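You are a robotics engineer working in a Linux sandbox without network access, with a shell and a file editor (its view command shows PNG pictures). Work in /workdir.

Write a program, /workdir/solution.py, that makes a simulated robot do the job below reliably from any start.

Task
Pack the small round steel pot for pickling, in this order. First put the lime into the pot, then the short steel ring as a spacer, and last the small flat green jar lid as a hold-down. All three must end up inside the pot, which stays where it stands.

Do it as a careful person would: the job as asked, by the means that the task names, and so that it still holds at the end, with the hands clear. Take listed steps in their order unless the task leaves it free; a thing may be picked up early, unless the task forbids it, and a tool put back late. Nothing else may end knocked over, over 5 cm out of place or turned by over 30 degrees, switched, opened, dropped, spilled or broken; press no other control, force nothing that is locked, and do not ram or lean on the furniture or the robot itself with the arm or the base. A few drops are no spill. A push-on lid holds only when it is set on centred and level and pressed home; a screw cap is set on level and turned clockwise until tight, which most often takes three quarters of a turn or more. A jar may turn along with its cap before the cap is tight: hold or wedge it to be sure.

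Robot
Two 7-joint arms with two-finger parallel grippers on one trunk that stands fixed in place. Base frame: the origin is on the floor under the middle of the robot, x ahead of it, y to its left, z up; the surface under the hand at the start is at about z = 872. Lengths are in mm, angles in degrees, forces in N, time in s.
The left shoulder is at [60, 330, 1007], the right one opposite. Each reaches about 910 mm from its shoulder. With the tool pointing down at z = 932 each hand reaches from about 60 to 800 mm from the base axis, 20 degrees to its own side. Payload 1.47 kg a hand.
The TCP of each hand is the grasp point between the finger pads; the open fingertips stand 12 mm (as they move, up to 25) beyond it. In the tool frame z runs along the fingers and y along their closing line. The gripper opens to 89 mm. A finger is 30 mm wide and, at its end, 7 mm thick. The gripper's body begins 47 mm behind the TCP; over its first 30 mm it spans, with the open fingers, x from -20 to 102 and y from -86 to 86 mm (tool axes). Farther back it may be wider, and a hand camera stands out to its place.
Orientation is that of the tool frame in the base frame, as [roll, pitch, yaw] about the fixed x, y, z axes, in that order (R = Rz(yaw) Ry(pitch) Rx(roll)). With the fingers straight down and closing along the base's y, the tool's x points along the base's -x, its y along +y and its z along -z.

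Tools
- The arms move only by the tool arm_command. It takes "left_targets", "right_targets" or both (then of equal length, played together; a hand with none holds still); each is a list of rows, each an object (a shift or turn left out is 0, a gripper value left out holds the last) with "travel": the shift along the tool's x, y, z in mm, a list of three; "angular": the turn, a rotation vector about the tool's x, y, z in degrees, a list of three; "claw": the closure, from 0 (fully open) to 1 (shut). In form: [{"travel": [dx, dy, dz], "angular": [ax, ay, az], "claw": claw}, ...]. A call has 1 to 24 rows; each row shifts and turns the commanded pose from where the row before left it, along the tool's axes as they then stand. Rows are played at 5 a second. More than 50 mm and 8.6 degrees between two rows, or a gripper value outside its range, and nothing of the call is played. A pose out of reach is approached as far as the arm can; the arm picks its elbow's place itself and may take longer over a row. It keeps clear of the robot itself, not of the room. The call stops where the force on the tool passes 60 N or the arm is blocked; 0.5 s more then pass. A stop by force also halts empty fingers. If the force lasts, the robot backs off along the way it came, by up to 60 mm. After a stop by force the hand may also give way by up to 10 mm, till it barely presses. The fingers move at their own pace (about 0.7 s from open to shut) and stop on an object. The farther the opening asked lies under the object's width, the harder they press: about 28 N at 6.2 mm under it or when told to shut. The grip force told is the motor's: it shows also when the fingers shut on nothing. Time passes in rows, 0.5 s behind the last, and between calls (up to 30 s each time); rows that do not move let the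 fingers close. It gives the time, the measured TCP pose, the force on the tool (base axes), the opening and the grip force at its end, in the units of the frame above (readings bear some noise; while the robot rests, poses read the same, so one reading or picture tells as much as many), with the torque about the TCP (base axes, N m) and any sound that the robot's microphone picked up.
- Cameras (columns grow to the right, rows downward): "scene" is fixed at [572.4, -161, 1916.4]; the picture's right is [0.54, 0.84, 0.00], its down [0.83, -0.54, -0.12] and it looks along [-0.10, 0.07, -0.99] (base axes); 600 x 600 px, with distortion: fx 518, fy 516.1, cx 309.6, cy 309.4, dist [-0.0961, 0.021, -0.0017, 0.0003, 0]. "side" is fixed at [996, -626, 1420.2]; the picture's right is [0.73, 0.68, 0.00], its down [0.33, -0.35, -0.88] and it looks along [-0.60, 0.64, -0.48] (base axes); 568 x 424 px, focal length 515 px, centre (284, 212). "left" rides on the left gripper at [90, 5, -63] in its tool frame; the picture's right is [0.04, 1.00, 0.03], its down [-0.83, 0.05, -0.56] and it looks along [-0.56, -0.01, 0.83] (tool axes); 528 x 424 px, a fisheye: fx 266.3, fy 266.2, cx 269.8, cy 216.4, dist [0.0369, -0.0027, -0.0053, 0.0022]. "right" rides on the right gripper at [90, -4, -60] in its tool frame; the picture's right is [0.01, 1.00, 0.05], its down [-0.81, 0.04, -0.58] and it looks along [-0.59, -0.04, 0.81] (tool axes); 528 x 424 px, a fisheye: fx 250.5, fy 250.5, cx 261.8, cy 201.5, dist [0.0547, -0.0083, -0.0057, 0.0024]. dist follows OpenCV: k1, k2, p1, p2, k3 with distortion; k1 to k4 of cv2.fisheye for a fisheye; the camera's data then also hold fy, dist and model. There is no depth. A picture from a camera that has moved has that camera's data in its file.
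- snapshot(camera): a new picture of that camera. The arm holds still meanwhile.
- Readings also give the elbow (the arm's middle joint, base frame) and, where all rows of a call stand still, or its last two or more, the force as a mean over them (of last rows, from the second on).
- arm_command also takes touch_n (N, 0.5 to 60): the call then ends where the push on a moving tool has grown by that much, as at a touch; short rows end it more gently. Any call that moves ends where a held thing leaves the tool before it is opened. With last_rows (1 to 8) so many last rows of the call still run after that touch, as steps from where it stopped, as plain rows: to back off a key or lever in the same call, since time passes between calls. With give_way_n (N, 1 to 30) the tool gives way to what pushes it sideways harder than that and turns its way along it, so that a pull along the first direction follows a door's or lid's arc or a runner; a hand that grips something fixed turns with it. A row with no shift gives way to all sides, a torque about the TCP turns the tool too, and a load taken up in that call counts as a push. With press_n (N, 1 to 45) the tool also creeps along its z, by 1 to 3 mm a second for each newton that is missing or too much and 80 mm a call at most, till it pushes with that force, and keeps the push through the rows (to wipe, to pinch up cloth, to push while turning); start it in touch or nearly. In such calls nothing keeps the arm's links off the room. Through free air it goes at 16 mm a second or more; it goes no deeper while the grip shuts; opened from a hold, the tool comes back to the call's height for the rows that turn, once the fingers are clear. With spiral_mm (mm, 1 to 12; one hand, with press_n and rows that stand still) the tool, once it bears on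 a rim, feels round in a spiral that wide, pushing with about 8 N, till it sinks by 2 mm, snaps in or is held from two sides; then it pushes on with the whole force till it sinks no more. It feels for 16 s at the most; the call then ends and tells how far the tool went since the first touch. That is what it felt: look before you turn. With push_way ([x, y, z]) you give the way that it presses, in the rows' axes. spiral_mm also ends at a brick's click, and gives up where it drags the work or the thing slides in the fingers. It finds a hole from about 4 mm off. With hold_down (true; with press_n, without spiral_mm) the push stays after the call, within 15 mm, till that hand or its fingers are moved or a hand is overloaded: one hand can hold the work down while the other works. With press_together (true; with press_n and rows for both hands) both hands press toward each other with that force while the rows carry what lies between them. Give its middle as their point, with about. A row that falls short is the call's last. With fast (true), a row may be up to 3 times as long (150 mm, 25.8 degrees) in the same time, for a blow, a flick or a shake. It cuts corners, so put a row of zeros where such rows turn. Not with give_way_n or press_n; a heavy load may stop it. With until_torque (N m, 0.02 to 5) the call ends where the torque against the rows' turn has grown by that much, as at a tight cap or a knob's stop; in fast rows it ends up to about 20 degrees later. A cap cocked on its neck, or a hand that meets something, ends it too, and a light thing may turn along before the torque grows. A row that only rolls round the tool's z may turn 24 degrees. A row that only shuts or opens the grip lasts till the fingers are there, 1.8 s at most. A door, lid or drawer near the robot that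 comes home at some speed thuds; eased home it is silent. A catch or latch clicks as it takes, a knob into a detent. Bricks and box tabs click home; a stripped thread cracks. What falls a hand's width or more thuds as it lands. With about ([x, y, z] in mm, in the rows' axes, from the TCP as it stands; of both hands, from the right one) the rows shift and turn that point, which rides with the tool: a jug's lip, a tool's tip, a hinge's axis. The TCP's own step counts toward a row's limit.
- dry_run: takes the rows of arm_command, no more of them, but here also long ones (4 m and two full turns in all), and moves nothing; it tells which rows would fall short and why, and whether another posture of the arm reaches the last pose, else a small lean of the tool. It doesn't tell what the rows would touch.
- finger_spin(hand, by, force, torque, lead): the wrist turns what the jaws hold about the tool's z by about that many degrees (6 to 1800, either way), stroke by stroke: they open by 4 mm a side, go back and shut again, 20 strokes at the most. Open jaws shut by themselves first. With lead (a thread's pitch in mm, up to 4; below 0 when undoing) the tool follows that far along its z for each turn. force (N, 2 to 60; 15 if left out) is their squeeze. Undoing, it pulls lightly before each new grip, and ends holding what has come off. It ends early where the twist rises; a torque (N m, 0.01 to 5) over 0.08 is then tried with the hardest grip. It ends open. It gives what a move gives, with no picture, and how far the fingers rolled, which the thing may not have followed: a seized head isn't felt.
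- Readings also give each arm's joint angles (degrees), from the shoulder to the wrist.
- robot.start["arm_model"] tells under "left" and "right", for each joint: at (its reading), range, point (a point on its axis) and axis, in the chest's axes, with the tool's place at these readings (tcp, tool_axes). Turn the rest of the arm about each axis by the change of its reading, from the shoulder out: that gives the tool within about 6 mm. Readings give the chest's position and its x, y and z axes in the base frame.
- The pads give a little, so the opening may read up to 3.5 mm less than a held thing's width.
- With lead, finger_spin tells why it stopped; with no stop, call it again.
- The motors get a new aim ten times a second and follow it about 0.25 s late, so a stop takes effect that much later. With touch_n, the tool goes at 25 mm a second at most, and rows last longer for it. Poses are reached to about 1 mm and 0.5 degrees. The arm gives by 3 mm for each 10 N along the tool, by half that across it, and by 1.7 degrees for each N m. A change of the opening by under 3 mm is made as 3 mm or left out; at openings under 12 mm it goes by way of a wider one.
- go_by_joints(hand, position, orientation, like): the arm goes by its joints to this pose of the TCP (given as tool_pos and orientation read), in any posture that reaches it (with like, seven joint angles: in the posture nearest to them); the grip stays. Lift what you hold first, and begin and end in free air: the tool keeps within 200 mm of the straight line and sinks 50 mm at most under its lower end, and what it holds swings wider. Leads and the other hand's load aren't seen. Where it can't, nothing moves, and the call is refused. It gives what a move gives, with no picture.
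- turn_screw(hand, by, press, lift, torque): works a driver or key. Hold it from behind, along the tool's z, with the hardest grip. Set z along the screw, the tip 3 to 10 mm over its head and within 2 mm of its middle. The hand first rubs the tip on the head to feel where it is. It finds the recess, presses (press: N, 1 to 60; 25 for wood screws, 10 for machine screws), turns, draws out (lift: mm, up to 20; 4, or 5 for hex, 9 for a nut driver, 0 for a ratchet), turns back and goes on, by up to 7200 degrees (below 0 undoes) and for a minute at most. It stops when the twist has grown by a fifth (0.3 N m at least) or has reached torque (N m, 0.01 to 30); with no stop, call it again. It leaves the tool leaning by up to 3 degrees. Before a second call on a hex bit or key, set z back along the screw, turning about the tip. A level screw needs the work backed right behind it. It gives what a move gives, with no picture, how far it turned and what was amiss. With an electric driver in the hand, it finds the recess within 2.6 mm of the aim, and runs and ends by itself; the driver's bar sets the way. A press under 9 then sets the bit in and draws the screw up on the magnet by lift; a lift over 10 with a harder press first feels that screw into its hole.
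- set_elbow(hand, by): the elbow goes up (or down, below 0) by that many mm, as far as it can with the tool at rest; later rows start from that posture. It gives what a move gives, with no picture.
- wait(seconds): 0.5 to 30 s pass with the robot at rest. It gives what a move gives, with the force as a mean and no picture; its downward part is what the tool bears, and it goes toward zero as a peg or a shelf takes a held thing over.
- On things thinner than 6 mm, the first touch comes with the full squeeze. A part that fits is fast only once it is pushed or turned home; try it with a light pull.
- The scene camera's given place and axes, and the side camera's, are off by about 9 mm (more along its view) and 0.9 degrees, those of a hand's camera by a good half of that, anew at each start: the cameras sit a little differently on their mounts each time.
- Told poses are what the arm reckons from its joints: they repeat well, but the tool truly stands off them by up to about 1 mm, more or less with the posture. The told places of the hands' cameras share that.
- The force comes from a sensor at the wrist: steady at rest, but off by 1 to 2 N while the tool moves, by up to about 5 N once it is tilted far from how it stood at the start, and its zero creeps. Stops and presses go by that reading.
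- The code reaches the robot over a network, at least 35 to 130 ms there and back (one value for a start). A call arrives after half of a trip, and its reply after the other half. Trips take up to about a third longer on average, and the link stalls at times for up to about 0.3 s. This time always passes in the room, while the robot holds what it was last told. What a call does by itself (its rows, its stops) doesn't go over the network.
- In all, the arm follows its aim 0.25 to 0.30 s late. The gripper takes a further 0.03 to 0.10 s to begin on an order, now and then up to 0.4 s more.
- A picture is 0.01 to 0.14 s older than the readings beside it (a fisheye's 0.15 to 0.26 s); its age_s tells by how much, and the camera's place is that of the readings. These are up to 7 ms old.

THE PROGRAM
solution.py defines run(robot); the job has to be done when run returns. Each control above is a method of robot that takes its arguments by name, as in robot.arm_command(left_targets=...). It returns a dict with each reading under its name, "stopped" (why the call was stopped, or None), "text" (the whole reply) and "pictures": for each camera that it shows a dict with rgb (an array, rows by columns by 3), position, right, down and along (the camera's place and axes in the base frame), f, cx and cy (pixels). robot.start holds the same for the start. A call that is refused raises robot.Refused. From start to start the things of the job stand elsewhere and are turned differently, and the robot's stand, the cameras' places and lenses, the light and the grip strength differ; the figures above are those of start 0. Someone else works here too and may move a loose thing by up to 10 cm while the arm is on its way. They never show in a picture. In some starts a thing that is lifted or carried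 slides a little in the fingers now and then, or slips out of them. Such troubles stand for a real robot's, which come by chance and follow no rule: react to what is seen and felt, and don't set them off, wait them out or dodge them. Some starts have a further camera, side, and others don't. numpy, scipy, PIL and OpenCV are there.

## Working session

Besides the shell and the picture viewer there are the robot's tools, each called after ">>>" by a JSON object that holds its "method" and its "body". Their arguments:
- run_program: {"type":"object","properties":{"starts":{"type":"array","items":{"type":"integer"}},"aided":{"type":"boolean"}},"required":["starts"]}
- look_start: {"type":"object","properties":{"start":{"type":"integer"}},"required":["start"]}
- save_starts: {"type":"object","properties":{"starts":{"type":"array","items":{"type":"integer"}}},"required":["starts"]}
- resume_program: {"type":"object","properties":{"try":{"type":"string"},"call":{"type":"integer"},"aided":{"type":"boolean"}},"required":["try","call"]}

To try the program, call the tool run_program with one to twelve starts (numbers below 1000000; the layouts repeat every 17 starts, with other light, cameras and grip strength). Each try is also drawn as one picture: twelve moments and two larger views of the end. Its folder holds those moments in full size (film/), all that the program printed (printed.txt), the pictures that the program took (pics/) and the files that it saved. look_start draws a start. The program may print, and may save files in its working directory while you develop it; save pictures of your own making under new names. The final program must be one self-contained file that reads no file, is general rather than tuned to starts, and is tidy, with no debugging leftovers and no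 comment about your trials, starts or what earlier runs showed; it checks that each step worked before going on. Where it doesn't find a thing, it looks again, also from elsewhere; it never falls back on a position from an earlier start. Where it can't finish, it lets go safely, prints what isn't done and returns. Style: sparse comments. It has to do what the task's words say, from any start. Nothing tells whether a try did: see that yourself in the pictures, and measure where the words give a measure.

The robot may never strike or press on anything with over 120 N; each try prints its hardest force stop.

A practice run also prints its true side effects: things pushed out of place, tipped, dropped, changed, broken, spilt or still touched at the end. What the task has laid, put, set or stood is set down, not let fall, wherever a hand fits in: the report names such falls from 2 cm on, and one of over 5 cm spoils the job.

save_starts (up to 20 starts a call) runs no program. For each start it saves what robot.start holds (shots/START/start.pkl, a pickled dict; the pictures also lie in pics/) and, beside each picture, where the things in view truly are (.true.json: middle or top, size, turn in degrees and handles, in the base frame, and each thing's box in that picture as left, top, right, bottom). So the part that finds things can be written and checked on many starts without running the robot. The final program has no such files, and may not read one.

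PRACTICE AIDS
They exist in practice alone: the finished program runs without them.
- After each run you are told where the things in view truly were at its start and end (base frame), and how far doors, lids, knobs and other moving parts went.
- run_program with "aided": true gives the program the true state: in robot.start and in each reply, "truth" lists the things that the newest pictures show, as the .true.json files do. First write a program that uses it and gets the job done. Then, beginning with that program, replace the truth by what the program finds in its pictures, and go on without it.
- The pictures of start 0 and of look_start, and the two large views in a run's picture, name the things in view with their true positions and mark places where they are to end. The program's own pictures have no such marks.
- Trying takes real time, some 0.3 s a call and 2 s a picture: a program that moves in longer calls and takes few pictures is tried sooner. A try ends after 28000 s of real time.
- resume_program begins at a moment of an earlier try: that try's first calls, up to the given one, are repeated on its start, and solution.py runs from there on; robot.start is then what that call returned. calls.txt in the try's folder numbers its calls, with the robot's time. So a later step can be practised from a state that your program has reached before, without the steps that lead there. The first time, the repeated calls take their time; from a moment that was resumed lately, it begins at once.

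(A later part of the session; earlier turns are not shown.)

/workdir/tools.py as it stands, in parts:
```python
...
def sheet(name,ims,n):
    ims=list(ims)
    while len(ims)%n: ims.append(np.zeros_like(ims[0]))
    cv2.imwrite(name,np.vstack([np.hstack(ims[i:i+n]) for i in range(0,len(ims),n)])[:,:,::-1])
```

>>> {"method": "run_program", "body": {"starts": [624,625,626,627,628]}}

```text
start 624: the program ran to its end; ended at 273 s after 154 calls; force stops 0; side effects: none; picture: runs/044_start624/film.png
truly, at the start (base frame, mm): lime middle [616.0, -164.0, 867.0], turned -30.0 degrees; steel grease pot middle [721.0, -145.0, 889.0], turned -101.0 degrees; biscuit ring middle [680.0, 86.0, 862.0], turned -28.0 degrees; jar lid middle [847.0, -16.0, 853.0], turned 87.0 degrees
truly, at the end (base frame, mm): lime middle [724.0, -160.0, 873.0], turned 54.0 degrees; steel grease pot middle [720.0, -144.0, 889.0], turned -101.0 degrees; biscuit ring middle [709.0, -136.0, 878.0], turned -151.0 degrees; jar lid middle [746.0, -129.0, 882.0], turned 129.0 degrees; soap pump middle [674.0, 462.0, 1002.0], slid to -0.0 (shut 0.0, open 15.0)
truly, parts that move: soap pump slides from 0 (shut) to 15 (open) mm: -0 at the start, -0 to -0 on the way, -0 at the end; disposal button slides from 0 (shut) to 5 (open) mm: -0 at the start, -0 to -0 on the way, -0 at the end; dishwasher program dial turns from 0 (shut) to 240 (open) degrees: 0 at the start, 0 to 0 on the way, 0 at the end; salad spinner crank turns from 0 (shut) to 360 (open) degrees: -0 at the start, -0 to -0 on the way, -0 at the end; salad spinner basket turns from 0 (shut) to 360 (open) degrees: -0 at the start, -0 to -0 on the way, -0 at the end
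Setback: the grip missed the lid

start 625: the program ran to its end; ended at 203 s after 112 calls; force stops 0; side effects: none; picture: runs/044_start625/film.png
truly, at the start (base frame, mm): lime middle [294.0, 21.0, 906.0], turned -124.0 degrees; steel grease pot middle [593.0, -21.0, 928.0], turned 75.0 degrees; biscuit ring middle [646.0, 145.0, 900.0], turned 41.0 degrees; jar lid middle [747.0, -61.0, 891.0], turned 83.0 degrees; soap pump middle [408.0, 491.0, 1045.0], slid to -0.0 (shut 0.0, open 15.0)
truly, at the end (base frame, mm): lime middle [595.0, -21.0, 910.0], turned -116.0 degrees; steel grease pot middle [595.0, -20.0, 928.0], turned 75.0 degrees; biscuit ring middle [589.0, -27.0, 924.0], turned -2.0 degrees; jar lid middle [580.0, -33.0, 941.0], turned 91.0 degrees; soap pump middle [408.0, 491.0, 1045.0], slid to -0.0 (shut 0.0, open 15.0); hand soap dispenser middle [400.0, 484.0, 951.0], turned 149.0 degrees; waffle maker plug middle [343.0, 694.0, 968.0], turned 91.0 degrees
truly, parts that move: soap pump slides from 0 (shut) to 15 (open) mm: -0 at the start, -0 to -0 on the way, -0 at the end; disposal button slides from 0 (shut) to 5 (open) mm: -0 at the start, -0 to -0 on the way, -0 at the end; salad spinner basket turns from 0 (shut) to 360 (open) degrees: 0 at the start, 0 to 0 on the way, 0 at the end; salad spinner crank turns from 0 (shut) to 360 (open) degrees: -0 at the start, -0 to -0 on the way, -0 at the end; waffle maker lid turns from 0 (shut) to 100 (open) degrees: -0 at the start, -0 to -0 on the way, -0 at the end

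start 626: the program ran to its end; ended at 230 s after 125 calls; force stops 0; side effects: none; picture: runs/044_start626/film.png
truly, at the start (base frame, mm): lime middle [692.0, -486.0, 1006.0], turned 138.0 degrees; steel grease pot middle [798.0, -335.0, 1031.0], turned 16.0 degrees; biscuit ring middle [859.0, -221.0, 1000.0], turned -172.0 degrees; jar lid middle [931.0, -300.0, 989.0], turned 90.0 degrees; dishwasher program dial middle [422.0, -94.0, 864.0], turned to 0.0 degrees (shut 0.0, open 240.0)
truly, at the end (base frame, mm): lime middle [785.0, -337.0, 1010.0], turned 163.0 degrees; steel grease pot middle [795.0, -333.0, 1031.0], turned 16.0 degrees; biscuit ring middle [781.0, -346.0, 1032.0], turned 153.0 degrees; jar lid middle [783.0, -345.0, 1056.0], turned 108.0 degrees; soap pump middle [644.0, 324.0, 1159.0], slid to -0.0 (shut 0.0, open 17.0); waffle maker plug middle [569.0, 573.0, 1074.0], turned 85.0 degrees; hand soap dispenser middle [632.0, 322.0, 1056.0], turned 119.0 degrees
truly, parts that move: dishwasher program dial turns from 0 (shut) to 240 (open) degrees: 0 at the start, 0 to 0 on the way, 0 at the end; soap pump slides from 0 (shut) to 17 (open) mm: -0 at the start, -0 to -0 on the way, -0 at the end; disposal button slides from 0 (shut) to 5 (open) mm: -0 at the start, -0 to -0 on the way, -0 at the end; dishwasher start button slides from 0 (shut) to 2 (open) mm: -0 at the start, -0 to -0 on the way, -0 at the end

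start 627: the program ran to its end; ended at 209 s after 111 calls; force stops 0; side effects: none; picture: runs/044_start627/film.png
truly, at the start (base frame, mm): lime middle [352.0, -48.0, 879.0], turned 49.0 degrees; steel grease pot middle [589.0, -40.0, 901.0], turned -140.0 degrees; biscuit ring middle [701.0, 102.0, 873.0], turned -70.0 degrees; jar lid middle [788.0, 6.0, 864.0], turned 99.0 degrees; soap pump middle [475.0, 421.0, 1015.0], slid to -0.0 (shut 0.0, open 15.0); hand soap dispenser middle [466.0, 427.0, 923.0], turned 75.0 degrees
truly, at the end (base frame, mm): lime middle [599.0, -39.0, 882.0], turned 53.0 degrees; steel grease pot middle [588.0, -40.0, 901.0], turned -140.0 degrees; biscuit ring middle [603.0, -35.0, 899.0], turned -128.0 degrees; jar lid middle [603.0, -30.0, 919.0], turned 85.0 degrees; soap pump middle [475.0, 421.0, 1015.0], slid to -0.0 (shut 0.0, open 15.0); hand soap dispenser middle [466.0, 427.0, 923.0], turned 75.0 degrees; waffle maker plug middle [377.0, 724.0, 940.0], turned 92.0 degrees
truly, parts that move: soap pump slides from 0 (shut) to 15 (open) mm: -0 at the start, -0 to -0 on the way, -0 at the end; disposal button slides from 0 (shut) to 5 (open) mm: -0 at the start, -0 to -0 on the way, -0 at the end; salad spinner crank turns from 0 (shut) to 360 (open) degrees: -0 at the start, -0 to -0 on the way, -0 at the end; salad spinner basket turns from 0 (shut) to 360 (open) degrees: -0 at the start, -0 to -0 on the way, -0 at the end

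start 628: the program ran to its end; ended at 243 s after 133 calls; force stops 0; side effects: none; picture: runs/044_start628/film.png
truly, at the start (base frame, mm): lime middle [525.0, -227.0, 978.0], turned -158.0 degrees; steel grease pot middle [732.0, -30.0, 1002.0], turned 88.0 degrees; biscuit ring middle [759.0, 83.0, 972.0], turned 113.0 degrees; jar lid middle [890.0, -34.0, 962.0], turned 89.0 degrees; dishwasher program dial middle [373.0, 134.0, 838.0], turned to 0.0 degrees (shut 0.0, open 240.0)
truly, at the end (base frame, mm): lime middle [736.0, -41.0, 982.0], turned 141.0 degrees; steel grease pot middle [733.0, -31.0, 1002.0], turned 88.0 degrees; biscuit ring middle [732.0, -44.0, 1005.0], turned 101.0 degrees; jar lid middle [717.0, -38.0, 1025.0], turned 110.0 degrees; soap pump middle [547.0, 491.0, 1129.0], slid to -0.0 (shut 0.0, open 17.0); hand soap dispenser middle [536.0, 496.0, 1027.0], turned 84.0 degrees
truly, parts that move: dishwasher program dial turns from 0 (shut) to 240 (open) degrees: 0 at the start, 0 to 0 on the way, 0 at the end; soap pump slides from 0 (shut) to 17 (open) mm: -0 at the start, -0 to -0 on the way, -0 at the end; disposal button slides from 0 (shut) to 5 (open) mm: -0 at the start, -0 to -0 on the way, -0 at the end
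```

```bash
cd /workdir && cat > fin2.py <<'E'
from tools import *
import sys
ims=[]
for n in sys.argv[1:]:
  for r in sorted(glob.glob(f'runs/{n}_start*')):
    f=sorted(p for p in glob.glob(r+'/pics/*') if p[-4:] in('.png','.jpg') and ('left' in p or 'right' in p))[-1]
    im=cv2.resize(cv2.imread(f)[100:300,225:425,::-1],(200,200));im=(255*(im/255.)**.7).astype(np.uint8).copy();cv2.putText(im,r[-3:],(5,15),0,.5,(255,255,0),1);ims.append(im)
sheet('v/a.png',ims,6)
E
python3 fin2.py 043 044
```

```text
(no output)
```

View /workdir/v/a.png

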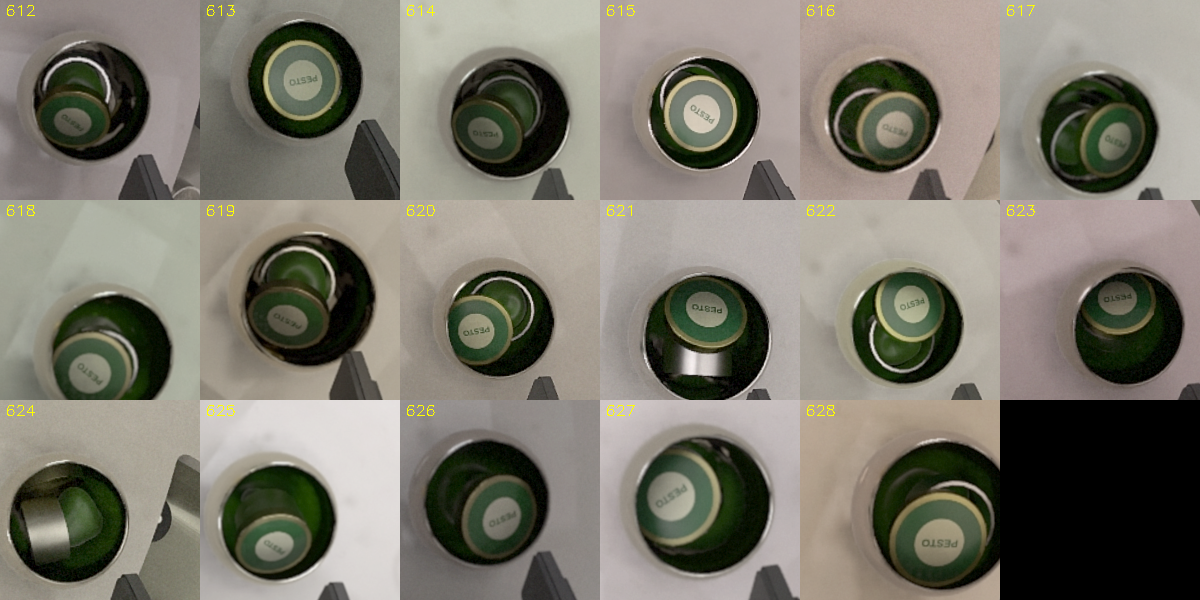

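```bash
cd /workdir && cat > t30.py <<'E'
from tools import *
ims=[]
for r in ('043_start614','043_start616','043_start623','044_start624'):
    F=sorted(p for p in glob.glob(f'runs/{r}/pics/*scene*') if p[-4:] in('.png','.jpg'))
    for f in F[-2:]:
        im=cv2.resize(cv2.imread(f)[:,:,::-1],(330,330),interpolation=cv2.INTER_AREA).copy();cv2.putText(im,r[-3:],(5,15),0,.5,(255,255,0),1);ims.append(im)
sheet('v/a.png',ims[::2]+ims[1::2],4)
E
python3 t30.py; grep -v '^ *LOG(' m.py | cmp - solution.py && echo final-build; ls -l --time-style=full-iso solution.py
```

```text
final-build
-rw-r--r-- 1 agent agent 51710 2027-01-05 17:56:28.448648896 +0000 solution.py
```

View /workdir/v/a.png

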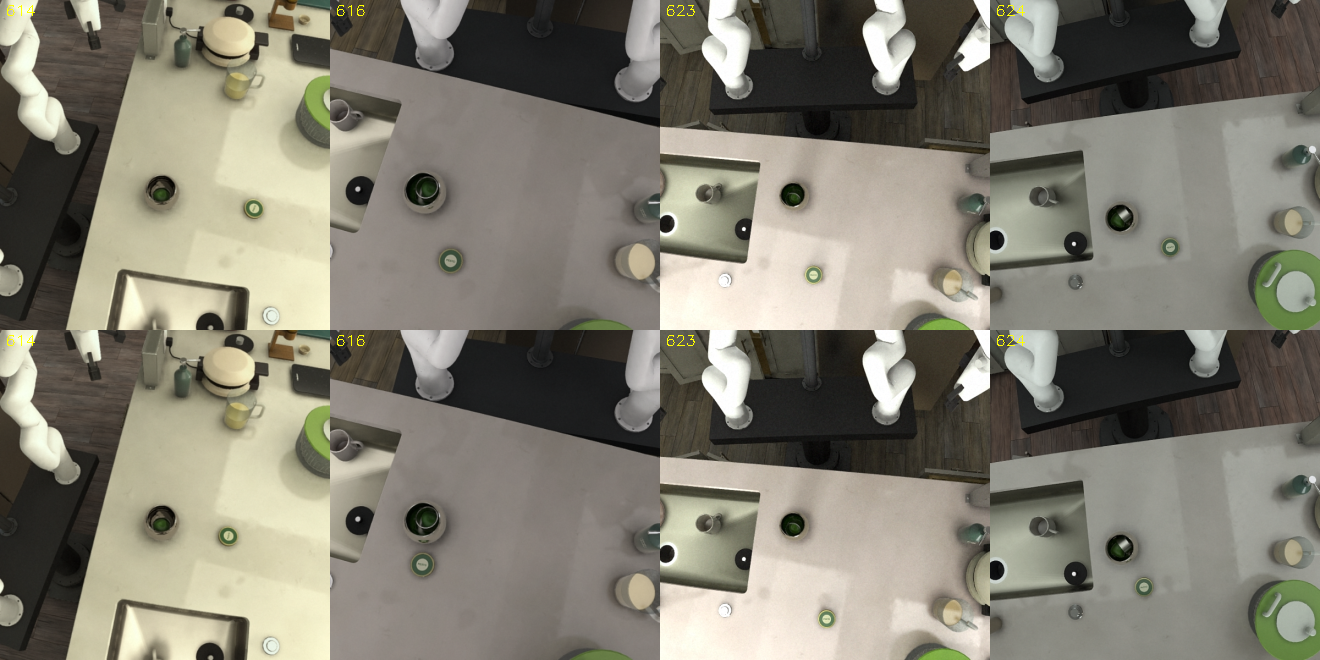

